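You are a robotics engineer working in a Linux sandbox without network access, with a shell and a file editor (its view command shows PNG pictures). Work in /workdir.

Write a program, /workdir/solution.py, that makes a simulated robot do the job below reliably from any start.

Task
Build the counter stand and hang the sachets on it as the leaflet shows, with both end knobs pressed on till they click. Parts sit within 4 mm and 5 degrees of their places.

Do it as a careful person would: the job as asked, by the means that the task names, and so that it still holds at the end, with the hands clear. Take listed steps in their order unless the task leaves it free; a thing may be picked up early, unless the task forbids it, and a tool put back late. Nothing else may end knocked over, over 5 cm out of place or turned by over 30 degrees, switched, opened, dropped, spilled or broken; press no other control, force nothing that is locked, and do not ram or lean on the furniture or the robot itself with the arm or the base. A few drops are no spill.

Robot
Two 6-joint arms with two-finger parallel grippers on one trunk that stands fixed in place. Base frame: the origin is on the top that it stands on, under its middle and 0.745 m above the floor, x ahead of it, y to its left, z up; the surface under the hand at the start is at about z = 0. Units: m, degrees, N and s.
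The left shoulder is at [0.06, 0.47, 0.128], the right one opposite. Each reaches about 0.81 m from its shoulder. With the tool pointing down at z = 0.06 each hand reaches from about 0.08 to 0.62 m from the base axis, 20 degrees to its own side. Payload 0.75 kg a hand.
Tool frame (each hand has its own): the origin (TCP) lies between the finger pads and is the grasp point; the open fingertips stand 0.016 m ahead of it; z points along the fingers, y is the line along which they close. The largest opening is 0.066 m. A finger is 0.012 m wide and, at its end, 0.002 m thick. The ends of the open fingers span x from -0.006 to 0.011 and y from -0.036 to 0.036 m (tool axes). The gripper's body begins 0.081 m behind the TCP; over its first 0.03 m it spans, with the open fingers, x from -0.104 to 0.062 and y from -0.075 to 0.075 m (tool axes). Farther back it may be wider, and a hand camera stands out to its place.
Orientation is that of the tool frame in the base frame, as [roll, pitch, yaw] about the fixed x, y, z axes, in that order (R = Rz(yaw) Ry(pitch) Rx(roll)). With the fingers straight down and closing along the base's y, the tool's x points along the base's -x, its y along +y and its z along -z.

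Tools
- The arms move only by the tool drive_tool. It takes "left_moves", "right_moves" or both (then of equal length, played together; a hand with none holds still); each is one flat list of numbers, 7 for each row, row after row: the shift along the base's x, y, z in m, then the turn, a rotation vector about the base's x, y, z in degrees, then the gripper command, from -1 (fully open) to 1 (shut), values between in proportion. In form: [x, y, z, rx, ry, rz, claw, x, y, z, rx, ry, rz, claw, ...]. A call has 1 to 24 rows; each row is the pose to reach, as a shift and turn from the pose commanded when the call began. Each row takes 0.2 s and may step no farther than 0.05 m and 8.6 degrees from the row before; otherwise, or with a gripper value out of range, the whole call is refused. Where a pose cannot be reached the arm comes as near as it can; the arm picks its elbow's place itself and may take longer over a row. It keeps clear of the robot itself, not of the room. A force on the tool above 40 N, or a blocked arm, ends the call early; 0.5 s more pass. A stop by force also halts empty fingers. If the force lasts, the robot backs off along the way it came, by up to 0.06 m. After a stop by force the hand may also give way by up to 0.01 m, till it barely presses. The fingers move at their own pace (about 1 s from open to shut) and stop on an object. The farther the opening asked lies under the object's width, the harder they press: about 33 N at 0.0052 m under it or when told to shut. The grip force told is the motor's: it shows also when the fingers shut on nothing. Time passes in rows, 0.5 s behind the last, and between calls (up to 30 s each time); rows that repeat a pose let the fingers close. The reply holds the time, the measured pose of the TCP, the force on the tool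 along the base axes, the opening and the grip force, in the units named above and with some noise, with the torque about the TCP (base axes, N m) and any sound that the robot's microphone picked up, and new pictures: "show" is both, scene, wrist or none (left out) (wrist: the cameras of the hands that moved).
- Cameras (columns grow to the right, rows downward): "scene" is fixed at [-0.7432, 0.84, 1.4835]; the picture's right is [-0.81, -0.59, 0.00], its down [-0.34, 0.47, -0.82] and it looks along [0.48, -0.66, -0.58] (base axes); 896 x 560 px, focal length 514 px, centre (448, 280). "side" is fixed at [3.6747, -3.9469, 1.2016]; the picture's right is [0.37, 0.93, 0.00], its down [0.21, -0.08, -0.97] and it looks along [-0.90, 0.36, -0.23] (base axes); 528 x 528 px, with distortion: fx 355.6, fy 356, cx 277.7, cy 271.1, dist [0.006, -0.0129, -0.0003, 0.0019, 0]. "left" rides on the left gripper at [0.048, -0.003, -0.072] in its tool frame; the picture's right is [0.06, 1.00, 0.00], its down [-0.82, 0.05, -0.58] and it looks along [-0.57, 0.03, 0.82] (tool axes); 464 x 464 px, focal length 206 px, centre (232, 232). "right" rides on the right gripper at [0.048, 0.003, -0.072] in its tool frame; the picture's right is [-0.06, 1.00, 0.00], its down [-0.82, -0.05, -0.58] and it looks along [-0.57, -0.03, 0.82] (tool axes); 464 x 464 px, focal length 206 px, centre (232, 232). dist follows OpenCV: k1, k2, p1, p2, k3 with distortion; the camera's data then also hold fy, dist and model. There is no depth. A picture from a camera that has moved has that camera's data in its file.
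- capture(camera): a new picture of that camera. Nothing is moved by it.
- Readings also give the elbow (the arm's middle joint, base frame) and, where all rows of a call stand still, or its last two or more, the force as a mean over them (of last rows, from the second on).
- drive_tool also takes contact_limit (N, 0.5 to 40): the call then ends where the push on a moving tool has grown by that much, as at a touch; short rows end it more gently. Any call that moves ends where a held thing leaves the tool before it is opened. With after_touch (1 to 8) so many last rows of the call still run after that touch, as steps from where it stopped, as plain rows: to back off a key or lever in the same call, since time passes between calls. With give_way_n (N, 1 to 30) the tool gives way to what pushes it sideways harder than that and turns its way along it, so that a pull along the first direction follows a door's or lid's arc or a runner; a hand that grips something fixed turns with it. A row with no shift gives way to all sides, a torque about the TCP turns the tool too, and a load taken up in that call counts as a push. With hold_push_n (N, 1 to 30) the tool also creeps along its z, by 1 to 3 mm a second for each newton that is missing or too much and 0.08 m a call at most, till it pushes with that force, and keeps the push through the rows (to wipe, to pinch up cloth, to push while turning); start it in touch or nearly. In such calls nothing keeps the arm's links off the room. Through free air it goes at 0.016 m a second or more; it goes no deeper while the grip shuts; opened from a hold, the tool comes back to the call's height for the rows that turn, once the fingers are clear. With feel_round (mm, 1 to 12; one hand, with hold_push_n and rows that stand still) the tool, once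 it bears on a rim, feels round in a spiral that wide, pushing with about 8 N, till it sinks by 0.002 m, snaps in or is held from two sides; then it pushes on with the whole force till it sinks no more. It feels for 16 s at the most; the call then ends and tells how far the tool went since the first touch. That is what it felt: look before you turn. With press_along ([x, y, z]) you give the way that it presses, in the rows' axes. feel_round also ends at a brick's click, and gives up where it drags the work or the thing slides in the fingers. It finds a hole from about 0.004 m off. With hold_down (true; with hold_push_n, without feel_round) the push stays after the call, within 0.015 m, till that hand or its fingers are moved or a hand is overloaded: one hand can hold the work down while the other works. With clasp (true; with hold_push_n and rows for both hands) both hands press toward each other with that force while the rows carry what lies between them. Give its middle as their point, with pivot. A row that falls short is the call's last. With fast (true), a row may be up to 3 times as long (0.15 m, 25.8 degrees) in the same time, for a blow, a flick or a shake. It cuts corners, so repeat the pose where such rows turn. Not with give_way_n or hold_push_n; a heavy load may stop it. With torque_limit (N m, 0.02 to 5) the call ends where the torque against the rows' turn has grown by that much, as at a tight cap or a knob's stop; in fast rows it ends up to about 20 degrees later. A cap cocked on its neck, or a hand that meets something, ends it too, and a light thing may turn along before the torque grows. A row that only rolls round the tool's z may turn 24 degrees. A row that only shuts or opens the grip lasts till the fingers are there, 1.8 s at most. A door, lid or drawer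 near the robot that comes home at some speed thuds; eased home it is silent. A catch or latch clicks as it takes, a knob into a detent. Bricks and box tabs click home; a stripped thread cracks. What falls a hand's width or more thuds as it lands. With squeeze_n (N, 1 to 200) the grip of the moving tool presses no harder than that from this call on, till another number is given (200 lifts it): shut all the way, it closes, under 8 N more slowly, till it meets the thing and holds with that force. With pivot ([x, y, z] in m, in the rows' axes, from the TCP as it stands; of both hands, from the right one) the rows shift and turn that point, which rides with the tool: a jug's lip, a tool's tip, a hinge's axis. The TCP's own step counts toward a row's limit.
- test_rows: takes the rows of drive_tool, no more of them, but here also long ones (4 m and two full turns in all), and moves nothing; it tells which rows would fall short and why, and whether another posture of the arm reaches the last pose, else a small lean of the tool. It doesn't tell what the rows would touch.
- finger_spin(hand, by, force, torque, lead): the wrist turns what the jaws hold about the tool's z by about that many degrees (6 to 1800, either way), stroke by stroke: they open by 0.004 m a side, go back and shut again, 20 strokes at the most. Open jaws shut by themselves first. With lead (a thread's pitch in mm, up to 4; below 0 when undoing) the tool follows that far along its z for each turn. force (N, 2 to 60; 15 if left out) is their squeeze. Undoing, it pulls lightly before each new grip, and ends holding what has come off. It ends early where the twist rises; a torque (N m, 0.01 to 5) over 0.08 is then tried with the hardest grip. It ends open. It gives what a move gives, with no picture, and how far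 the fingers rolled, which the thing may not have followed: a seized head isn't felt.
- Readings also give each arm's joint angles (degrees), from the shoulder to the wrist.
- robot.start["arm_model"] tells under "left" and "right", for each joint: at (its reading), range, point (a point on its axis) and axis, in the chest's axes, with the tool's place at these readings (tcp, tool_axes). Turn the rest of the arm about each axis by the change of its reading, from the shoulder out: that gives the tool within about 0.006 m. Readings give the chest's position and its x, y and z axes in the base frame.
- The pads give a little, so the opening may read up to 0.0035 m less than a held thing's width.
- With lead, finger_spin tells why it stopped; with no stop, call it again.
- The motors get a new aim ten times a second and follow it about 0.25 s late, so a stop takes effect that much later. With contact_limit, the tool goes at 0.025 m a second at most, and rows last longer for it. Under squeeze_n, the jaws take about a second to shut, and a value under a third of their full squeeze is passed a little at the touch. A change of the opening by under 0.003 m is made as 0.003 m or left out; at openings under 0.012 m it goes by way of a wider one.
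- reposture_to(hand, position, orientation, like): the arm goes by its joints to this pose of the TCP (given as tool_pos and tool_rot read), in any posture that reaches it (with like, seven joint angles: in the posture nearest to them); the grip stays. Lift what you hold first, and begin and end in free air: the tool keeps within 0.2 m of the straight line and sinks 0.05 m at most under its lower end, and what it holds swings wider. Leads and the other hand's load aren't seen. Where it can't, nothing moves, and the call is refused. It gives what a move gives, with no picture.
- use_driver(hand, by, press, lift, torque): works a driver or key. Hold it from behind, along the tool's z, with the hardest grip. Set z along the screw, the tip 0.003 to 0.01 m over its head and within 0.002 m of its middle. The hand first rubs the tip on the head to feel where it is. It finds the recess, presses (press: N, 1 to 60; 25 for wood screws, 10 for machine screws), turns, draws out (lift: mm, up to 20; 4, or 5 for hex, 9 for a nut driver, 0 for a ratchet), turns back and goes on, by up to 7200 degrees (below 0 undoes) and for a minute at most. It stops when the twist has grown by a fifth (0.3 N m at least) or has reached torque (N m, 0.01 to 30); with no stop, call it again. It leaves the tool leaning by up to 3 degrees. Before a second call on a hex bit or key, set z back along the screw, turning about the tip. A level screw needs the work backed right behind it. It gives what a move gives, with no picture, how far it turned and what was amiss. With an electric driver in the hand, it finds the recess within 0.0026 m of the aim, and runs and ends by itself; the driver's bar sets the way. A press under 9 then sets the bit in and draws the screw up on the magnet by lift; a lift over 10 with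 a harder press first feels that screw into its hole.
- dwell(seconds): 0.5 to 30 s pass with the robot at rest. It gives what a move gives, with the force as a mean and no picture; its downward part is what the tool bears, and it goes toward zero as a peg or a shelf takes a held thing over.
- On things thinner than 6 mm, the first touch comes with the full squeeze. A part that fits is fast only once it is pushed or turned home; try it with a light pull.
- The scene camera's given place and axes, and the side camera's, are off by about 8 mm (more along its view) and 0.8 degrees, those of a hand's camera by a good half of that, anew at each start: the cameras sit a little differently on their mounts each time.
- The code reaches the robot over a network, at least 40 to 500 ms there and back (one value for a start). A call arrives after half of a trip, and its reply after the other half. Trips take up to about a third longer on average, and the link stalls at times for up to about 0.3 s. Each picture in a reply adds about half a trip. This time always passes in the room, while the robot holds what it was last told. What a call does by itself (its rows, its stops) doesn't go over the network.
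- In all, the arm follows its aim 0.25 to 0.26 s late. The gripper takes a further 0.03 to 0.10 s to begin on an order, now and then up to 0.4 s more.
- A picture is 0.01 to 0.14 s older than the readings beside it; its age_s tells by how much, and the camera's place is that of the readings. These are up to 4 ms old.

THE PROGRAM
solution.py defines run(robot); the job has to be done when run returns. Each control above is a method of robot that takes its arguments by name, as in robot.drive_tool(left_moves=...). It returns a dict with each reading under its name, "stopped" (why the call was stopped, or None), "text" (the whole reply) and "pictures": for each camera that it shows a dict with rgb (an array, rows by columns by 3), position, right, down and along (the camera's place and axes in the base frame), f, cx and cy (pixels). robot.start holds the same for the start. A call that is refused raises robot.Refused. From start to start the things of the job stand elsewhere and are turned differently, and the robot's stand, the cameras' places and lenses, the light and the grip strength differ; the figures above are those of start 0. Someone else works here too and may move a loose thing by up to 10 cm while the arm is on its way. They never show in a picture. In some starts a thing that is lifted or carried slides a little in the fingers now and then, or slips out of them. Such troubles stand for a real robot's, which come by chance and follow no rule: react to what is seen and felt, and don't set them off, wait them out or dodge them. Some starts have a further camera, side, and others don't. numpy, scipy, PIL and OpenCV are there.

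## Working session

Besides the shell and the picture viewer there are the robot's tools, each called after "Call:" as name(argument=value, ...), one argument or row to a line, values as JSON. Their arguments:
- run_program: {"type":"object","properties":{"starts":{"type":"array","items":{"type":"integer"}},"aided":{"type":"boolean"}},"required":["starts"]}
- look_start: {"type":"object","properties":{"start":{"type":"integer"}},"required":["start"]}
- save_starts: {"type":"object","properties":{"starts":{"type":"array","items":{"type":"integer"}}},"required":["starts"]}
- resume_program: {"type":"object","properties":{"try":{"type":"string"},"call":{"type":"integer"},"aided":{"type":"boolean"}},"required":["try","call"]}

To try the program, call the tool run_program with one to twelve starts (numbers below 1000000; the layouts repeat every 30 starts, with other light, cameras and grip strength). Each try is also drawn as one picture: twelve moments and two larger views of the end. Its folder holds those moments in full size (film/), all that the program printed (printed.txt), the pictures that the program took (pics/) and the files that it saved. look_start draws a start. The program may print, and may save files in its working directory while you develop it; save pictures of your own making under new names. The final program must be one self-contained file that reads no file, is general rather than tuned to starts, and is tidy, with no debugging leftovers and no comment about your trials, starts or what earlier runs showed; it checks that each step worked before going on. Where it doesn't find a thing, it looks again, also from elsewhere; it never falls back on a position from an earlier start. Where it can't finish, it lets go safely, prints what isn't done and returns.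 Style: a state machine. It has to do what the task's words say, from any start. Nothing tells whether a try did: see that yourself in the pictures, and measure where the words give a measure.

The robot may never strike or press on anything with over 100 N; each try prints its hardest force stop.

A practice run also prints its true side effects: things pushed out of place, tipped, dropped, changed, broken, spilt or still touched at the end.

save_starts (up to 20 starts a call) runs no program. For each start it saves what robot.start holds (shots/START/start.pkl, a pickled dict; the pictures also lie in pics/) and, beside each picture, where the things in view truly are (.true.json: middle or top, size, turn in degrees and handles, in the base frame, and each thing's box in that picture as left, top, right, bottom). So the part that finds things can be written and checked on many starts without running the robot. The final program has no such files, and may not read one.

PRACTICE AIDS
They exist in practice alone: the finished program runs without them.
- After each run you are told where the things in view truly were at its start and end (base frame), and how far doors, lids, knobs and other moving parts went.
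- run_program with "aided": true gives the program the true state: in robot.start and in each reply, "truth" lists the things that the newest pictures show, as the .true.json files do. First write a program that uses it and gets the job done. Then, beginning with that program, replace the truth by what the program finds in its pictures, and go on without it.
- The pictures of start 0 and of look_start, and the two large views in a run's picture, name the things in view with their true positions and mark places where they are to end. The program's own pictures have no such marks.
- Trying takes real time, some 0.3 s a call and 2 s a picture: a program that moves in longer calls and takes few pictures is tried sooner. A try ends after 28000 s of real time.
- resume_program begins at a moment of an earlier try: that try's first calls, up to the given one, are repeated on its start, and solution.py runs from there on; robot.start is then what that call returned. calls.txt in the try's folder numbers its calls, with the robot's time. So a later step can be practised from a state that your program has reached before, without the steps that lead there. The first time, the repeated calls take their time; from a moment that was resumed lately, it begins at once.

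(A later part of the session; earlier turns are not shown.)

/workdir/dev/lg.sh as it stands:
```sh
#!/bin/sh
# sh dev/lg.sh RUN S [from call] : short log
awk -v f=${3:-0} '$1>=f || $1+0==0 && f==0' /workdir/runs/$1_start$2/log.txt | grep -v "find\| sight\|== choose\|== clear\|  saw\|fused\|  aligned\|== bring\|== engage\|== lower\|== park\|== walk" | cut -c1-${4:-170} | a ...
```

```bash
cd /workdir; sh dev/lg.sh 033 70 770 900 | head -24;  echo; sh dev/lg.sh 033 63 830 900 | head -8; echo; sh dev/lg.sh 033 61 40 200 | head -24
```

```text
 p [-0.1 -0.0 -0.1 -1.0 -0.0 -0.2] 0.17; 780 entry [0.9 0.7 -0.8 0.5 0.7 -0.6] 0.48; 783 home [0.9 1.1 1.1 0.6 1.1 0.9] 0.29;
783 1542 == release
785 1546 == check 787 left [0.6 1.3 -1.8 -0.0 1.2 1.1] 0.79;
787 1546 == pick right gold knob step 9, gold knob lean 30 cost 3.49 796 grip 18.90 20.00 [-0.2 -0.3 -0.6]; p [1.8 0.6 -1.6] 0.35; p [0.6 1.8 -1.0] 0.21; p [-0.2 0.5 -1.1] 0.25; 818 entry [-0.3 1.0 5.6] 0.62; p [0.6 0.3 0.5] 0.59; 827 entry [2.7 2.5 7.2] 1.64; p [0.6 -0.1 -0.4] 0.30; 840 entry [1.2 0.5 6.9] 0.87; p [1.6 1.3 -0.6] 0.26; p [-0.4 0.4 1.4] 0.18; 852 entry [2.8 2.7 6.3] 0.81; p [2.2 1.3 -1.3] 0.15; p [1.3 -0.7 -1.5] 0.45; 868 entry [-1.5 -1.1 6.7] 0.69; p [-0.9 -0.3 -0.8] 0.29; 877 entry [1.8 -0.1 7.3] 0.78;
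880 1679 PRINT Trouble: the gold knob does not go on
880 1679 == recover p [-0.4 0.5 -0.0] 0.51; 895 entry [-0.8 3.1 7.6] 1.37; p [1.1 1.2 1.0] 0.21; p [-0.3 -0.1 0.9] 0.30; 907 entry [0.6 1.4 8.3] 1.28;
908 1720 PRINT Trouble: a move of the right hand is out of reach
908 1720 == recover
915 1743 parked at [352.9 16.0 0.9]
918 1747 == pick right gold knob step 9, gold knob lean 30 cost 3.69 926 grip 18.60 20.00 [0.1 -0.5 -0.2]; p [-1.1 3.0 -4.5] 0.24; p [-1.6 0.0 -0.7] 0.38; p [-1.3 0.1 -0.2] 0.42; p [0.7 0.9 0.6] 0.52; 950 entry [0.0 0.8 4.2] 0.75; p [-0.8 0.9 4.9] 0.61; p [-1.8 0.2 -0.6] 0.32; p [-1.4 1.2 0.3] 0.02; p [-1.7 -1.8 2.3] 0.18; 968 entry [-1.7 0.4 8.8] 1.40; p [0.4 0.5 -0.5] 1.07; 981 entry [0.9 -0.6 8.4] 1.41; p [1.1 0.2 -0.3] 0.15; p [0.9 1.8 -0.0] 0.44; 993 entry [2.4 2.9 8.8] 1.26; p [1.0 -0.7 0.9] 0.34; p [0.6 -0.3 1.2] 0.39; 1009 entry [-1.5 -0.4 8.3] 0.81; p [-0.4 0.7 -0.2] 0.43; 1018 entry [1.6 -1.0 1.1] 0.26;
1018 1877 == release
1020 1882 == press
1020 1882 touch lean 22.00 9.55
1028 1894 REPLY drive_tool heard: snap
1028 1894 push 10 0 [-1.8 -2.0 13.1] [-0.3 0.6 -0.2] 11.80
1033 1900 == check
1033 1900 == pick left gold knob step 9, gold knob lean 0 cost 0.24 1042 grip 18.60 20.00 [0.6 -0.6 0.2]; p [0.5 1.9 -1.0] 0.30; p [-0.6 0.2 -0.1] 0.26; 1061 entry [0.1 0.7 0.7] 0.35;
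1061 1945 == release
1063 1950 == press
1063 1950 touch lean 0.00 0.51
1071 1962 push 10 0 [-0.9 0.1 12.4] [0.6 0.3 0.1] 12.70
1072 1964 push 16 0 [-0.5 0.2 15.5] [0.5 0.4 -0.1] 12.70
1073 1966 push 21 0 [0.6 -0.7 19.1] [0.5 0.4 -0.3] 12.70
1074 1968 push 25 0 [-2.0 0.4 21.0] [-0.2 -0.5 -1.6] 13.60

 p [-0.8 -0.8 -0.3 -1.4 -0.8 -1.5] 0.75; p [-0.1 0.3 0.4 0.6 0.3 0.2] 0.14; 840 entry [-0.2 -0.0 0.0 -0.7 -0.0 -0.6] 0.20; 843 home [-0.5 0.0 1.3 -0.5 0.0 0.2] 0.31;
843 1483 == release
845 1488 == check 847 left [0.0 -0.5 1.4 -0.3 -0.5 -0.1] 0.69;
847 1488 == pick right gold knob step 9, gold knob lean 7 cost 0.91 854 grip 18.70 20.00 [-1.3 0.4 0.2]; p [0.0 1.1 -0.2] 0.39; p [0.5 1.0 -1.5] 0.16; p [-0.9 1.0 0.7] 0.24; p [0.1 0.2 0.9] 0.25; 878 entry [0.0 0.1 3.9] 0.61; p [-0.3 0.0 2.4] 0.35; 887 entry [0.0 0.3 3.7] 0.25; p [-0.3 0.1 1.9] 0.29; 900 entry [0.3 -0.9 3.7] 0.49; p [0.4 1.7 1.2] 0.02; p [-1.4 -0.7 5.3] 0.34; 912 entry [0.5 1.9 8.3] 1.42; p [-0.9 0.4 -0.7] 0.14; 925 entry [-2.2 0.4 8.9] 1.08; p [-0.1 0.3 -0.6] 0.12; 934 entry [2.2 -1.2 8.8] 1.34;
937 1606 PRINT Trouble: the gold knob does not go on
937 1606 == recover p [-1.1 0.0 4.4] 0.55; p [-0.2 0.8 0.3] 0.34; 954 entry [0.1 0.7 1.2] 0.74;
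954 1630 == release
956 1634 == press


41 147 base white tray 0.74 0.75 [0.6 -0.6 0.1] 50 grip 9.70 9.00 [1.4 0.9 -0.4];
54 194 REPLY drive_tool stopped in row 16 (left hand): the held thing left the tool; the commanded pose is now the measured one
54 194 PRINT Trouble: the move was stopped: stopped in row 16 (left hand): the held thing left the tool; the commanded pose is now the measured one
57 198 foot [232.6 -14.8] -173.98 planned [240.9 -27.9] 180.00
67 218 PRINT Trouble: the left hand does not get to the grey foot
67 218 == recover
79 246 PRINT Trouble: the right hand does not get to the grey foot
79 246 == recover
79 246 == pick left black post step 2, black post lean 0 cost 0.00 88 grip 8.80 9.00 [-0.5 0.3 -0.1];
89 264 REPLY drive_tool stopped in row 6 (left hand): the held thing left the tool; the commanded pose is now the measured one
89 264 PRINT Trouble: the move was stopped: stopped in row 6 (left hand): the held thing left the tool; the commanded pose is now the measured one
89 264 == recover
90 266 == search
100 288 base white tray 0.80 0.80 [0.7 0.8 1.4]
100 288 base grey foot 0.29 0.42 [16.1 32.8 -1.3]
100 288 == pick left black post step 2, black post lean 0 cost 0.00 108 grip 8.80 9.00 [0.5 -0.3 -0.2]; p [-0.0 -0.4 0.2] 0.06; 126 entry [0.3 -3.5 8.2] 0.38; p [-1.0 0.3 -0.8] 0.31; p [-1.5 0.2 1.0] 0.43; p [-0.3 -1.0 -1.1] 0.17; p [-0.6 -0.7 -0.8] 0.18; 146 entry [0.4 -4.3 8.4] 0.23; p [-0.1 -0.6 -0.3] 0.24; 160 entry [3.7 -8.7 7.9] 1.78; p [-1.9 -1.0 -0.6] 0.19; p [-1.3 -0.7 -0.4] 0.60; 172 entry [-0.3 0.4 -0.6] 0.37; 175 home [0.4 -0.1 0.9] 0.73;
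175 398 == release
177 403 == check 179 left [-0.5 0.1 0.8] 0.33;
179 403 == pick right black post step 2, black post lean 0 cost 0.00 186 grip 8.80 9.00 [0.5 -0.4 -0.1]; p [-1.9 1.6 0.0] 0.24; p [-1.3 -0.0 0.5] 0.20; p [-1.2 0.5 0.5] 0.23; p [0.1 0.4 0.6] 0.08; 211 entry [1.0 4.8 8.1] 0.34; p [0.8 0.7 -2.6] 0.02; p [-0.1 0.1 -0.4] 0.31; 223 entry [0.7 0.3 2.0] 0.13; 226 home [-0.3 0.1 1.3] 0.22;
226 465 == release
228 470 == check 230 left [-0.5 -0.7 0.9] 0.43;
230 470 == pick left red rail step 3, red rail lean 0 cost 0.09 238 grip 29.60 30.00 [-0.3 0.6 -0.8]; p [-0.2 1.4 -3.2 0.2 1.4 -2.6] 0.15; p [0.8 0.1 0.6 -0.2 0.1 0.2] 0.16; 257 entry [0.4 -0.1 0.3 0.9 -0.1 0.3] 0.01; 260 entry [0.6 0.1 0.7 1.1 0.1 0.0] 0.18; 263 home [0.7 0.4 0.8 1.7 0.4 1.2] 0.14;
263 522 == release
```

```bash
cd /workdir; wc -l src/*; cat dev/build.sh; cat dev/par.sh; grep -n "def room" -A60 src/70_bench.py
```

```text
   202 src/10_geom.py
   265 src/20_calib.py
   201 src/30_motion.py
   219 src/40_shapes.py
   263 src/50_fit.py
   354 src/55_detect.py
   167 src/60_room.py
   161 src/62_grasps.py
   298 src/65_plan.py
   266 src/70_bench.py
   549 src/80_job.py
  2945 total
#!/bin/sh
# sh dev/build.sh dev [checkpoint [exp.py]] : src + hook -> solution.py ;  sh dev/build.sh : final
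cd /workdir
if [ -n "$1" ]; then
  { echo "import os"; echo "os.environ['OPENBLAS_NUM_THREADS']='1'"; for f in src/*.py $3; do cat $f; echo; echo; done
    echo "RESUME='$2'"; echo "STATES=[n for n in 'survey choose search clear_way walk shove pick park bring engage lower press release check hand_over inspect recover finish'.split() if hasattr(Job,n)]"; cat dev/hook.py; } > solution.py
else
  python - <<'P'
import glob
t='\n\n\n'.join(open(f).read().strip('\n') for f in sorted(glob.glob('src/*.py')))+'\n'
open('solution.py','w').write(''.join(l for l in t.splitlines(True) if not l.rstrip().endswith('#dev')))
P
fi
python -m py_compile solution.py && wc -l solution.py
#!/bin/sh
# sh dev/par.sh "flags" S... : dry runs on two cores
cd /workdir; f="$1"; shift
echo "$@" | tr ' ' '\n' | timeout 575 xargs -P2 -n2 python dev/dry.py $f 2>&1 | sort -n -s | cut -c1-260
72:    def room(self, hand, without=(), extra=(), floor=0.0):
73-        held = [arm.held for arm in self.rig.arms.values()]
74-        clouds = [thing.cloud() for thing in self.present() if thing not in [*without, *held]]
75-        clouds += [tips for thing in without if len(thing.snags) > 1 for tips in thing.snags]
76-        return Room(self.rig.arms[hand], [self.fixtures, *clouds, *extra], np.maximum(ground_map(self.things), floor))
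77-
78-    def view(self, hand, picture):
79-        arm, other = self.rig.arms[hand], self.rig.arms[other_hand(hand)]
80-        view = View(arm.model, picture, arm.width)
81-        view.screens = hand_planes(other.tool, other.width) + MAST_PLANES
82-        balance(view, self.gains[hand])
83-        return view
84-
85-    def look(self, hand):
86-        view = self.view(hand, self.rig.call("capture", camera=hand)["pictures"][hand])
87-        self.rig.arms[hand].q = view.q
88-        return view
89-
90-    def survey(self):
91-        """Looks over the bench with both hands, calibrates the arms on the pictures and finds the kit."""
92-        rig, views, mounts = self.rig, [], {hand: [] for hand in HANDS}
93-        rig.follow(paced({hand: [arm.q, survey_joints(hand, 0.28, 0.22, 0.29, 0, 0, 0)] for hand, arm in rig.arms.items()}, FAST))
94-        for hand in HANDS:
95-            rig.synchronise(hand)
96-        for stop in SURVEY:
97-            reply = rig.follow(paced({hand: [arm.q, survey_joints(hand, *stop)] for hand, arm in rig.arms.items()}, FAST), show="wrist")
98-            for hand in HANDS:
99-                mounts[hand].append(inv(read_tool(reply, hand)) @ read_camera(reply["pictures"][hand]))
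100-                views.append(self.view(hand, reply["pictures"][hand]))
101-        for hand, arm in rig.arms.items():
102-            M = np.array(mounts[hand])
103-            arm.model.nominal_mount = pose(M[:, :3, 3].mean(0), Rotation.from_matrix(M[:, :3, :3]).mean().as_matrix())
104-        self.study(views)
105-
106-    def study(self, views):
107-        for view in views:
108-            view.place()
109-        bundle = Bundle({hand: arm.model for hand, arm in self.rig.arms.items()}, views)
110-        for scale in (30, 10, 4, 2, 1, 0.7, 0.7):
111-            bundle.step(scale)
112-        for view in views:
113-            view.gain = np.ones(3, np.float32)
114-        for hand in HANDS:
115-            self.gains[hand] = WOOD / np.median(np.vstack([wood_samples(view, 1) for view in views if view.hand == hand]), 0)
116-        for view in views:
117-            balance(view, self.gains[view.hand])
118-        self.things = [Thing(shape, colour, np.eye(4)) for shape, colour, count in KIT for _ in range(count)]
119-        for thing in self.things:
120-            thing.lost, thing.searches = True, 1
121-        self.find(views, [thing for thing in self.things if thing.shape in (TRAY, FOOT, RAIL)], ~ROBOT_FEET)
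122-        refine(bundle, self.known(), 3)
123-        self.where = worktop(Votes(views), self.known())
124-        self.find(views, self.lost(), self.where)
125-        refine(bundle, self.known(), 3)
126-        self.things = [thing for thing in self.things if not (thing.lost and thing.shape is TRAY)]
127-        self.fixtures, self.views = fixtures(self.where, bundle.sure_points()), views
128-
129-    def known(self):
130-        return [thing for thing in self.things if not thing.lost]
131-
132-    def lost(self):
```

```bash
cd /workdir; cat src/60_room.py; grep -n "TRAY" -B1 -A12 src/40_shapes.py | head -120
```

```text
# ----------------------------------------------------------------------------
# Keeping clear.  An arm is a set of balls, everything else a cloud of points.
# ----------------------------------------------------------------------------
def finger_balls():
    """Balls (x, y, z, radius) of the finger on the +y side, its pad at y = 0."""
    heights, halves, thicknesses = np.array(FINGER[::-1], float).T
    balls = []
    for z in (13.5, 8, 2, -5, -13, -23, -35, -50, -67):
        half, radius = np.interp(z, heights, halves), max(np.interp(z, heights, thicknesses) / 2, 1.5)
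        balls += [(FINGER_X / MM + x, radius, z, radius) for x in np.linspace(radius - half, half - radius, 3)]
    return np.array(balls) * MM


FINGER_BALLS = finger_balls()
BODY_BALLS = np.array([(x, y, -90, 18) for x in (-9, 9) for y in np.linspace(-62, 62, 7)]
                      + [(x, 0, -120, 33) for x in (-5, -30, -55, -77, -98)]
                      + [(x, 0, -86, 19) for x in (32, 50)]
                      + [(0, 0, z, 46) for z in (-160, -185, -210)]) * MM
LINK_RADIUS = 0.045
ROAM = np.array([30, 30, 30, 25, 30, 40]) * DEG     # how far a random path may stray beyond its ends
SPHERE = unit(box(*[(-1, 0, 1)] * 3)[np.arange(27) != 13])
ROBOT_BODY = [rod((0, 0, 0), (0, 0, 0.09), 0.05), rod((0, 0, 0.09), (-0.16, 0, 0.58), 0.03),
              *[rod(shoulder * (1, 1, 0), shoulder + 0.012 * EZ, 0.062) for shoulder in SHOULDER.values()],
              *[box((-0.04, 0.162), (side * 0.368, side * 0.66), (0, 0.092)) for side in (1, -1)]]     # what the arms won't enter
MAST_PLANES = [hull_planes(piece) for piece in ROBOT_BODY[:2]]


def hand_balls(opening):
    finger = FINGER_BALLS + (0, opening / 2, 0, 0)
    return np.vstack([finger, finger * (1, -1, 1, 1), BODY_BALLS])


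def arm_balls(arm, q, opening, laden):
    """Centres and radii of the balls of an arm at a stack of joint vectors."""
    balls = hand_balls(opening)
    if laden and arm.held:
        points = apply(arm.grip, thinned(arm.held.shape.cloud, 12 * MM))
        balls = np.vstack([balls, np.column_stack([points, np.full(len(points), 2 * MM)])])
    elbow, wrist, tool = arm.model.limbs(q)
    along = np.linspace(0, 1, 7)[:, None]
    links = np.concatenate([elbow[:, None] + along * (wrist - elbow)[:, None],
                            elbow[:, None] + along[1:3] * (SHOULDER[arm.hand] - elbow)[:, None]], 1)
    centres = balls[:, :3] @ tool[:, :3, :3].swapaxes(1, 2) + tool[:, None, :3, 3]
    return np.concatenate([centres, links], 1), np.r_[balls[:, 3], np.full(links.shape[1], LINK_RADIUS)]


def arm_cloud(arm, q, opening):
    centres, radii = arm_balls(arm, np.atleast_2d(q), opening, True)
    return thinned((centres[:, :, None] + (radii[:, None, None] + 5 * MM) * SPHERE).reshape(-1, 3), 5 * MM)


def strain(q):
    """How awkward postures are; infinite out of reach."""
    room = np.minimum(q - JOINT_LOW, JOINT_HIGH - q)
    cost = (np.sum(np.maximum(1 - room / (22 * DEG), 0) ** 2, -1) + 2 * np.maximum(1 - q[..., 4] / (30 * DEG), 0) ** 2
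            + 0.12 * q[..., 3] ** 2 + 0.04 * q[..., 5] ** 2)
    return np.where((room.min(-1) > 2 * DEG) & (q[..., 4] > 10 * DEG), cost, np.inf)


class Room:
    """What one arm has to keep clear of."""
    FAR = 0.09

    def __init__(self, arm, clouds, ground=np.full(ROBOT_FEET.shape, -1.0)):
        self.arm, self.ground, self.tree = arm, ground, cKDTree(np.vstack(clouds), balanced_tree=False)

    def gaps(self, q, opening, laden=False):
        """The least clearance of the arm at each of a stack of joint vectors."""
        centres, radii = arm_balls(self.arm, q, opening, laden)
        near = np.minimum(self.tree.query(centres, eps=0.1, distance_upper_bound=self.FAR)[0], self.FAR)
        above = centres[..., 2] - on_map(self.ground, centres) + 6 * MM
        return (np.minimum(near, above) - radii).min(-1)

    def costs(self, tools, opening, wanted=7 * MM, least=0.0):
        """How ill the hand fits each row of tool poses; infinite where it does not."""
        q = self.arm.model.rough_joints(tools)
        cost = strain(q).max(-1)
        fits = np.isfinite(cost) & (np.ptp(q, axis=-2).max(-1) < 150 * DEG)
        gaps = np.zeros(cost.shape)
        if fits.any():
            gaps[fits] = self.gaps(q[fits].reshape(-1, 6), opening).reshape(-1, q.shape[-2]).min(1)
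        return np.where(gaps > least, cost + 3 * np.maximum(1 - gaps / wanted, 0) ** 2, np.inf)

    def exits(self, q, opening):
        """Straight ways out from a posture, each with the clearance at its end."""
        T = self.arm.model.tool(q)
        home = unit((SHOULDER[self.arm.hand] - T[:3, 3]) * (1, 1, 0))
        found = [(q[None], self.gaps(q[None], opening, True)[0])]
        for way in (EZ, unit(EZ + home), -T[:3, 2], unit(0.4 * EZ + home), unit(0.5 * EZ - EX)):
            path = self.arm.model.joints(pose(T[:3, 3] + np.outer(np.arange(21) * 0.01, way), T[:3, :3]))
            path = path[:np.argmin(np.r_[True, np.isfinite(strain(path[1:])), False])]
            path[0] = q
            gaps = self.gaps(path, opening, True)
            free = np.minimum.accumulate(gaps) > min(gaps[0] - 2 * MM, 8 * MM)
            found += [(path[:n + 1], gaps[n]) for n in (3, 6, 10, 15, 20) if n < len(path) and free[n]]
        return found

    def reach(self, a, b, opening, margin):
        """How far the joints can go from a straight toward b."""
        path = divided([a, b], 2.5 * DEG)
        for first in range(1, len(path), 6):
            blocked = self.gaps(path[first:first + 6], opening, True) <= margin
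            if blocked.any():
                return path[first + blocked.argmax() - 1]
        return b

    def grown(self, starts, goals, opening, margin):
        """The corners of a clear path from one of the starts to one of the goals, found by two random trees."""
        ends, draw = np.array([*starts, *goals, rest_joints(self.arm)]), np.random.default_rng(0)
        low = np.maximum(ends.min(0) - ROAM, np.minimum(ends.min(0), JOINT_LOW + (0, 0, 0, 0, 130 * DEG, 0)))
        high = np.minimum(ends.max(0) + ROAM, np.maximum(ends.max(0), JOINT_HIGH - (0, 0, 30 * DEG, 0, 10 * DEG, 0)))
        trees = [[[q] for q in starts], [[q] for q in goals]]       # each node is the list of corners from its root
        for turn in range(500):
            aim, tips = draw.uniform(low, high), {}
            for side in (turn % 2, 1 - turn % 2):
                branch = trees[side][joint_length(np.array([node[-1] for node in trees[side]]), aim).argmin()]
                tip = self.reach(branch[-1], aim, opening, margin)
                tips[side], met, aim = branch + [tip], tip is aim, tip
                if joint_length(branch[-1], tip) > 4 * DEG:
                    trees[side].append(tips[side])
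            if met:
                corners = tips[0] + tips[1][-2::-1]
                kept = [0]
                while kept[-1] < len(corners) - 1:
                    kept.append(next(k for k in range(len(corners) - 1, kept[-1], -1) if k == kept[-1] + 1
                                     or self.reach(corners[kept[-1]], corners[k], opening, margin) is corners[k]))
                return np.array(corners)[kept]
        return None

    def route(self, start, goal, opening, thorough=True):
        """Joint paths, each with its clearance, that lead one after the other to the goal; None if there are none."""
        def lifted(q, by):
            return np.clip(q + by * DEG * np.array([0, -1, 0.3, 0, 0.5, 0]), JOINT_LOW, JOINT_HIGH)

        def legs(out, corners, back):
            parts = [out, *np.stack([corners[:-1], corners[1:]], 1), back[::-1]]
            return [(part, self.gaps(divided(part, 4 * DEG), opening, True).min()) for part in parts if len(part) > 1]

        ways, rest = [], rest_joints(self.arm)
        exits = self.exits(start, opening), self.exits(goal, opening)
        for (out, out_gap), (back, back_gap) in itertools.product(*exits):
            a, b = out[-1], back[-1]
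            for via in ([], [lifted((a + b) / 2, 15)], [lifted(a, 20), lifted(b, 20)], [rest], [lifted(rest, 20)]):
                corners = np.array([a, *via, b])
                cost = joint_length(corners[:-1], corners[1:]).sum() + 0.03 * (len(out) + len(back)) + 0.2 * len(via)
                ways.append((cost, min(out_gap, back_gap), out, corners, back))
        ways.sort(key=lambda way: way[0])
        for margin in (0.028, 0.018, 0.009, 0.005)[:3 + thorough]:
            for _, _, out, corners, back in [way for way in ways if way[1] > margin][:100]:
                path = divided(corners, 2.5 * DEG)
                if all(self.gaps(part, opening, True).min() > margin for part in (path[::5], path)):
                    return legs(out, corners, back)
            roots = [{path[-1].tobytes(): path for path, clearance in side if clearance > margin} for side in exits]
            if thorough and margin < 0.02 and all(roots):
                corners = self.grown(*([path[-1] for path in side.values()] for side in roots), opening, margin)
                if corners is not None:
                    return legs(roots[0][corners[0].tobytes()], corners, roots[1][corners[-1].tobytes()])
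        return None


def joint_length(a, b):
    return np.abs(b - a) @ (1, 1, 1, 0.4, 0.5, 0.3)


def rest_joints(arm):
    side = np.sign(SHOULDER[arm.hand][1])
    return ik(arm.hand, pose((0.26, 0.4 * side, 0.28), hand_axes(-20 * DEG * side)))
11-SACHET_TOP, SACHET_HOLE_Z, HOLE_RADIUS = 90 * MM, 78 * MM, 5.5 * MM
12:TRAY_TOP = 8 * MM
13-
14-
15-def box(xs, ys, zs):
16-    return np.array(list(itertools.product(xs, ys, zs)), float)
17-
18-
19-def slab(extent, bevel):
20-    """A box with its edges taken off."""
21-    return np.vstack([box(*[(low + bevel * (i != k), high - bevel * (i != k)) for i, (low, high) in enumerate(extent)])
22-                      for k in range(3)])
23-
24-
--
139-               crest=((-1.5, -24, 90), (1.5, -24, 90), (1.5, 24, 90), (-1.5, 24, 90)), symmetry=2)
140:TRAY = Shape("tray", 0.0, [box((-135, 135), (-145, 145), (0, 8))], symmetry=2)
141-KNOB = Shape("knob", 0.02, [lathe((0, 9.8), (11, 9.8), (16, 9.2), (20, 7.6), (23, 5.4), (25, 2.7), (25.6, 0.7), sides=16)], symmetry=ROUND)
142-
143-
144-class Thing:
145-    """A part of the job and where it is believed to be."""
146-
147-    def __init__(self, shape, colour, T):
148-        self.shape, self.colour, self.T = shape, colour, T
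149-        self.lost = False
150-        self.searches = self.parked = self.misgrips = self.shoves = 0
151-        self.snags = []     # where fingertips on their way to it met something
152-
```

```bash
cd /workdir; sed -n 1,72p src/70_bench.py; sed -n 95,219p src/40_shapes.py; grep -n "TRAY" src/*.py
```

```text
# ----------------------------------------------------------------------------
# The bench: what is known about the things on it, and the looks that tell it.
# ----------------------------------------------------------------------------
SURVEY = (      # the left hand's x, y, z, yaw, lean and roll; the right hand mirrors them
    (0.19, 0.14, 0.28, -70, 10, -90), (0.37, 0.19, 0.29, 80, 5, 0), (0.37, 0.14, 0.3, 80, -15, 0),
    (0.19, 0.27, 0.29, 30, 30, 0), (0.25, 0.34, 0.29, 60, 35, 0), (0.29, 0.49, 0.27, -10, 45, -70),
    (0.23, 0.19, 0.27, -80, 35, 0), (0.37, 0.24, 0.27, -110, -15, 0), (0.26, 0.55, 0.28, -110, -15, 0),
    (0.35, 0.55, 0.3, -30, 0, 70), (0.36, 0.49, 0.29, -90, 30, 20), (0.27, 0.55, 0.3, -60, 30, 0))
FOUND = {TRAY: 0.1, FOOT: 0.27, RAIL: 0.27, HEADER: 0.27, SACHET: 0.21, POST: 0.34, KNOB: 0.27}      # least scores of new finds
TUMBLED = 0.42      # the least score of a find in an odd pose
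SEEN = 0.25         # the least score of a thing that is seen again where it was expected


def survey_joints(hand, x, y, z, yaw, lean, roll):
    side = np.sign(SHOULDER[hand][1])
    return ik(hand, pose((x, side * y, z), hand_axes(side * yaw * DEG, lean * DEG, side * roll * DEG)))


def fixtures(where, points):
    """A cloud over the robot's own body and over whatever stands around the worktop."""
    around = ndimage.binary_erosion(~where, iterations=2, border_value=1) & ~ROBOT_FEET
    depth = ndimage.distance_transform_edt(around) * CELL
    height = np.minimum(0.05 + depth, 0.1)
    tall = points[on_map(around & (depth > 0.02), points) & (points[:, 2] > 0.05) & (points[:, 2] < 0.4)
                  & (norm(points[:, :2] - (0.5, 0)) < 0.6) & (np.abs(points[:, 0] - 0.55) < 0.2)]
    if len(tall) >= 8:
        terms, keep = np.column_stack([tall[:, :2], np.ones(len(tall))]), slice(None)
        for _ in range(5):
            slope = np.linalg.lstsq(terms[keep], tall[keep, 2], rcond=None)[0]
            miss = np.abs(terms @ slope - tall[:, 2])
            keep = miss < 2.5 * np.median(miss) + MM
        board = cKDTree(tall[keep, :2]).query(SPOTS)[0] < 0.16
        height = np.where(board, np.clip(SPOTS @ slope[:2] + slope[2] + 0.015, 0.015, 0.3), height)
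    shown = around & (depth < 0.2) & (np.indices(depth.shape).sum(0) % 2 == 0)
    clouds = [np.column_stack([SPOTS[shown], height[shown]])]
    clouds += [np.column_stack([SPOTS[shown & (depth < 0.01)], share * height[shown & (depth < 0.01)]]) for share in (0.4, 0.7)]
    clouds += [Shape.skin(piece) for piece in ROBOT_BODY]
    return thinned(np.vstack(clouds), 8 * MM)


def grip_freedom(thing, tool, loose):
    """How a held thing may sit otherwise than believed: mostly it slides and turns between the pads."""
    x, y, z = tool[:3, :3].T
    lever, firm = thing.middle - tool[:3, 3], 0.3 + 0.3 * loose
    shifts = [np.r_[way, 0, 0, 0] for way in (2 * MM * loose * x, 1.5 * MM * firm * y, 2 * MM * loose * z)]
    turns = [np.r_[np.cross(way, lever), way] for way in (1.5 * DEG * firm * x, 2.5 * DEG * loose * y, 1.5 * DEG * firm * z)]
    return np.column_stack(shifts + turns)


def seat_freedom(shape, loose):
    """How a part may sit on the stand otherwise than believed."""
    turn = {FOOT: 0, RAIL: 0.3, HEADER: 0.3, SACHET: 6}.get(shape, 0)
    return freedom(MM, 0.4 * MM, (3 if shape is SACHET else 0.4) * DEG, turn * DEG) * max(loose, 0.6)


class Bench:
    def __init__(self, rig):
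        self.rig, self.things = rig, []
        self.views = []     # of the bench since a thing was last moved
        self.decoys = []    # where things were thought to be, but were not
        self.gains = dict.fromkeys(HANDS, np.ones(3, np.float32))
        self.where = ~ROBOT_FEET
        self.fixtures = fixtures(self.where, np.zeros((0, 3)))

    def loose(self, places):
        placed = [place.thing for place in places]
        return [thing for thing in solids(self.things) if thing not in placed]

    def present(self):
        return [thing for thing in solids(self.things) if not thing.lost]

    def room(self, hand, without=(), extra=(), floor=0.0):
        return [centre + HOLE_RADIUS * radial, np.cross(face, radial), face, 0 * face, -radial, *np.ones((2, count), bool)]

    def crease(self, a, b):
        """Where a top meets a side that can be seen; the top lies to the left of the way from a to b."""
        points = np.linspace(a, b, round(norm(b - a) / self.SPACING))
        side = np.tile(np.cross(unit(b - a), EZ), (len(points), 1))
        return [points, np.cross(EZ, side), side, 0 * side, side - EZ, *np.ones((2, len(points)), bool)]

    def crest(self, a, b):
        """An edge of a narrow top, which stands out from the sides when these are seen at a grazing angle."""
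        points = np.linspace(a, b, max(round(norm(b - a) / self.SPACING), 3) + 2)[1:-1]
        side = np.tile(np.cross(unit(b - a), EZ), (len(points), 1))
        return [points, np.cross(EZ, side), 0 * side + EZ, unit(side - 0.2 * EZ), side, *np.ones((2, len(points)), bool)]

    @staticmethod
    def skin(piece):
        points = []
        for a, b, c in piece[ConvexHull(piece).simplices]:
            a, b, c = sorted((a, b, c), key=lambda p: -norm(a + b + c - 3 * p))
            u, v = np.meshgrid(np.linspace(0, 1, int(max(norm(b - a), norm(c - a)) / (2.5 * MM)) + 2),
                               np.linspace(0, 1, int(norm(c - b) / (2.5 * MM)) + 2))
            points.append(a + u.reshape(-1, 1) * (b - a + v.reshape(-1, 1) * (c - b)))
        return np.vstack(points)


def pin(low, high, y=0):
    return lathe((low, 4.4), (high - 2, 4.4), (high, 3.4), y=y, sides=12)


ROUND = 0       # symmetry of a thing that looks the same however it is turned about its z
FOOT = Shape("foot", 0.0, [slab(((-25, 95), (-130, 130), (4, 14)), 1.6)], [pin(14, 32, y) for y in (-115, 115)],
             creases=((-24.3, -129.3, 13.3), (94.3, -129.3, 13.3), (94.3, 129.3, 13.3), (-24.3, 129.3, 13.3)))
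FOOT_LETTERING = box((65, 68, 71), np.linspace(-80, 80, 33), [14]) * MM
POST = Shape("post", 0.05, [lathe((0, 14.7), (3, 14.7)), lathe((3, 8.7), (102, 8.7)), lathe((102, 14.7), (105.6, 14.7))],
             [pin(105.6, 136)], symmetry=ROUND)
POST_FLANGES = lathe((3, 11.5), (105.6, 11.5)) * MM
RAIL = Shape("rail", 0.08, [box((-15, 15), (-130, 130), (0, 10.5))],
             [rod(a + (0, y, 0), b + (0, y, 0), 2.25) for y in PEG_YS / MM for a, b in zip(PEG, PEG[1:])],
             [((0, y, z), up * EZ) for y in (-115, 115) for z, up in ((10.5, 1), (0, -1))])
HEADER = Shape("header", 0.06, [box((-11.2, 11.2), (-130, 130), (0, 8)), box((-1.5, 1.5), (-94.5, 94.5), (8, 62))],
               holes=[((0, y, z), up * EZ) for y in (-115, 115) for z, up in ((8, 1), (0, -1))], symmetry=2)
SACHET = Shape("sachet", 0.03, [np.vstack([lathe((0, 8.8, 23.7), (25, 8.6, 23.7), (45, 6.4, 23.7)), box((-1.5, 1.5), (-24, 24), [58])]),
                                box((-1.5, 1.5), (-24, 24), (58, 90))],
               holes=[((0, 0, 78), side * EX) for side in (1, -1)],
               crest=((-1.5, -24, 90), (1.5, -24, 90), (1.5, 24, 90), (-1.5, 24, 90)), symmetry=2)
TRAY = Shape("tray", 0.0, [box((-135, 135), (-145, 145), (0, 8))], symmetry=2)
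KNOB = Shape("knob", 0.02, [lathe((0, 9.8), (11, 9.8), (16, 9.2), (20, 7.6), (23, 5.4), (25, 2.7), (25.6, 0.7), sides=16)], symmetry=ROUND)


class Thing:
    """A part of the job and where it is believed to be."""

    def __init__(self, shape, colour, T):
        self.shape, self.colour, self.T = shape, colour, T
        self.lost = False
        self.searches = self.parked = self.misgrips = self.shoves = 0
        self.snags = []     # where fingertips on their way to it met something

    def __str__(self):
        return "%s %s" % (self.colour, self.shape.kind)

    @property
    def middle(self):
        return apply(self.T, self.shape.middle)

    @property
    def upright(self):
        return self.T[2, 2] > math.cos(25 * DEG)

    def parts(self, T):
        return [(self, T)]

    def planes(self):
        return moved_planes(self.shape.planes, self.T)

    def cloud(self):
        return apply(self.T, self.shape.cloud)


class Group:
    """Things that are fitted as one; its pose moves them all from where they are."""
    Extent = namedtuple("Extent", "middle radius")

    def __init__(self, things, middle):
        self.things, self.shape = things, self.Extent(middle, 0.15)

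    def parts(self, T):
        return [(thing, T @ thing.T) for thing in self.things]


def moved_planes(pieces, T):
    back = inv(T)
    return [planes @ back for planes in pieces]


def pierced(eye, points, pieces, reach=1.0):
    """Which rays from the eye meet a convex piece within `reach` times the way to their points."""
    if not pieces or not len(points):
        return np.zeros(len(points), bool)
    planes, first = np.vstack(pieces), np.cumsum([0] + [len(p) for p in pieces[:-1]])
    slope = (points - eye) @ planes[:, :3].T
    t = -(planes[:, :3] @ eye + planes[:, 3]) / np.where(slope == 0, 1e-12, slope)
    enter = np.maximum.reduceat(np.where(slope < 0, t, 0), first, axis=1)
    leave = np.minimum.reduceat(np.where(slope >= 0, t, reach), first, axis=1)
    return (enter < leave).any(1)


# The hand, in its tool frame.  A finger's sections are (z, half width, thickness).
FINGER_X, FINGER_TIP = 3 * MM, 16 * MM
FINGER = ((15, 5, 1.5), (0, 8, 5.5), (-20, 15, 14), (-50, 30, 26), (-60, 33, 26), (-77, 22, 26))
HAND_BOXES = (((-22, 22), (-75, 75), (-102, -77)), ((-42, 18), (-24, 24), (-140, -102)),
              ((-120, -42), (-26, 26), (-140, -99)), ((22, 62), (-13, 13), (-97, -76)),
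              ((-38, 38), (-38, 38), (-225, -140)))
FINGER_PLANES = [hull_planes(np.vstack([box((FINGER_X / MM - w, FINGER_X / MM + w), (0, side * t), [z]) for z, w, t in FINGER]) * MM)
                 for side in (1, -1)]
HAND_PLANES = [hull_planes(box(*extent) * MM) for extent in HAND_BOXES]


def finger_planes(tool, width, margin=2 * MM):
    return [moved_planes([planes - (0, 0, 0, margin)], tool @ pose((0, side * width / 2, 0)))[0]
            for planes, side in zip(FINGER_PLANES, (1, -1))]


def hand_planes(tool, width):
    return finger_planes(tool, width, 4 * MM) + moved_planes([p - (0, 0, 0, 4 * MM) for p in HAND_PLANES], tool)
src/20_calib.py:120:        usable = cv2.erode(flattened(view, usable * steep, TRAY_TOP, fine), np.ones((5, 5), np.uint8))
src/20_calib.py:121:        image = flattened(view, image, TRAY_TOP, fine, cv2.INTER_LINEAR)
src/20_calib.py:130:        pixels = view.project(np.insert(GRID_LOW[:2] + pixels[:, ::-1] * CELL / fine, 2, TRAY_TOP, 1))[0]
src/40_shapes.py:12:TRAY_TOP = 8 * MM
src/40_shapes.py:140:TRAY = Shape("tray", 0.0, [box((-135, 135), (-145, 145), (0, 8))], symmetry=2)
src/55_detect.py:8:KIT = ((TRAY, "white", 2), (FOOT, "grey", 1), (RAIL, "red", 2), (HEADER, "yellow", 1),
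src/55_detect.py:11:RESTS = {TRAY: [0], FOOT: [0], RAIL: [0], HEADER: [0, 100], SACHET: [0, 91], POST: [0, 90], KNOB: [0, 90]}   # tilts
src/55_detect.py:15:    return [thing for thing in things if thing.shape is not TRAY]
src/55_detect.py:135:        scores = np.maximum(*(votes.lined(base + POST_SHOULDER - MM, ring_pattern) for base in (0, TRAY_TOP)))[where]
src/55_detect.py:144:    stride = 3 if shape is TRAY else 2 if shape.radius > 0.1 else 1
src/55_detect.py:161:        streaks = [votes.lined(TRAY_TOP + 12 * MM, functools.partial(streak_pattern, yaw))[tuple(cells.T)] for yaw in yaws]
src/55_detect.py:164:    for i in peaks(scores.max(0), spots, 6 * most, 0.25 if shape is TRAY else min(0.4 * shape.radius + 0.01, 0.03)):
src/55_detect.py:206:                        for shape, top in ((TRAY, TRAY_TOP), (FOOT, FOOT_TOP))))
src/55_detect.py:234:    ground *= shape is not TRAY
src/55_detect.py:238:        most = count + {POST: 5, SACHET: 2, TRAY: 0}.get(shape, 1)
src/55_detect.py:309:        base = thing.T[2, 3] - TRAY_TOP * (thing.T[2, 3] > TRAY_TOP / 2 and thing.shape not in (TRAY, FOOT))
src/55_detect.py:310:        level = thing.shape in (TRAY, FOOT, RAIL) and thing.T[2, 2] > math.cos(1.5 * DEG)
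src/65_plan.py:231:        walls = (covered([thing for thing in bench.things if thing.shape is TRAY]) | ~bench.where
src/70_bench.py:9:FOUND = {TRAY: 0.1, FOOT: 0.27, RAIL: 0.27, HEADER: 0.27, SACHET: 0.21, POST: 0.34, KNOB: 0.27}      # least scores of new finds
src/70_bench.py:121:        self.find(views, [thing for thing in self.things if thing.shape in (TRAY, FOOT, RAIL)], ~ROBOT_FEET)
src/70_bench.py:126:        self.things = [thing for thing in self.things if not (thing.lost and thing.shape is TRAY)]
```

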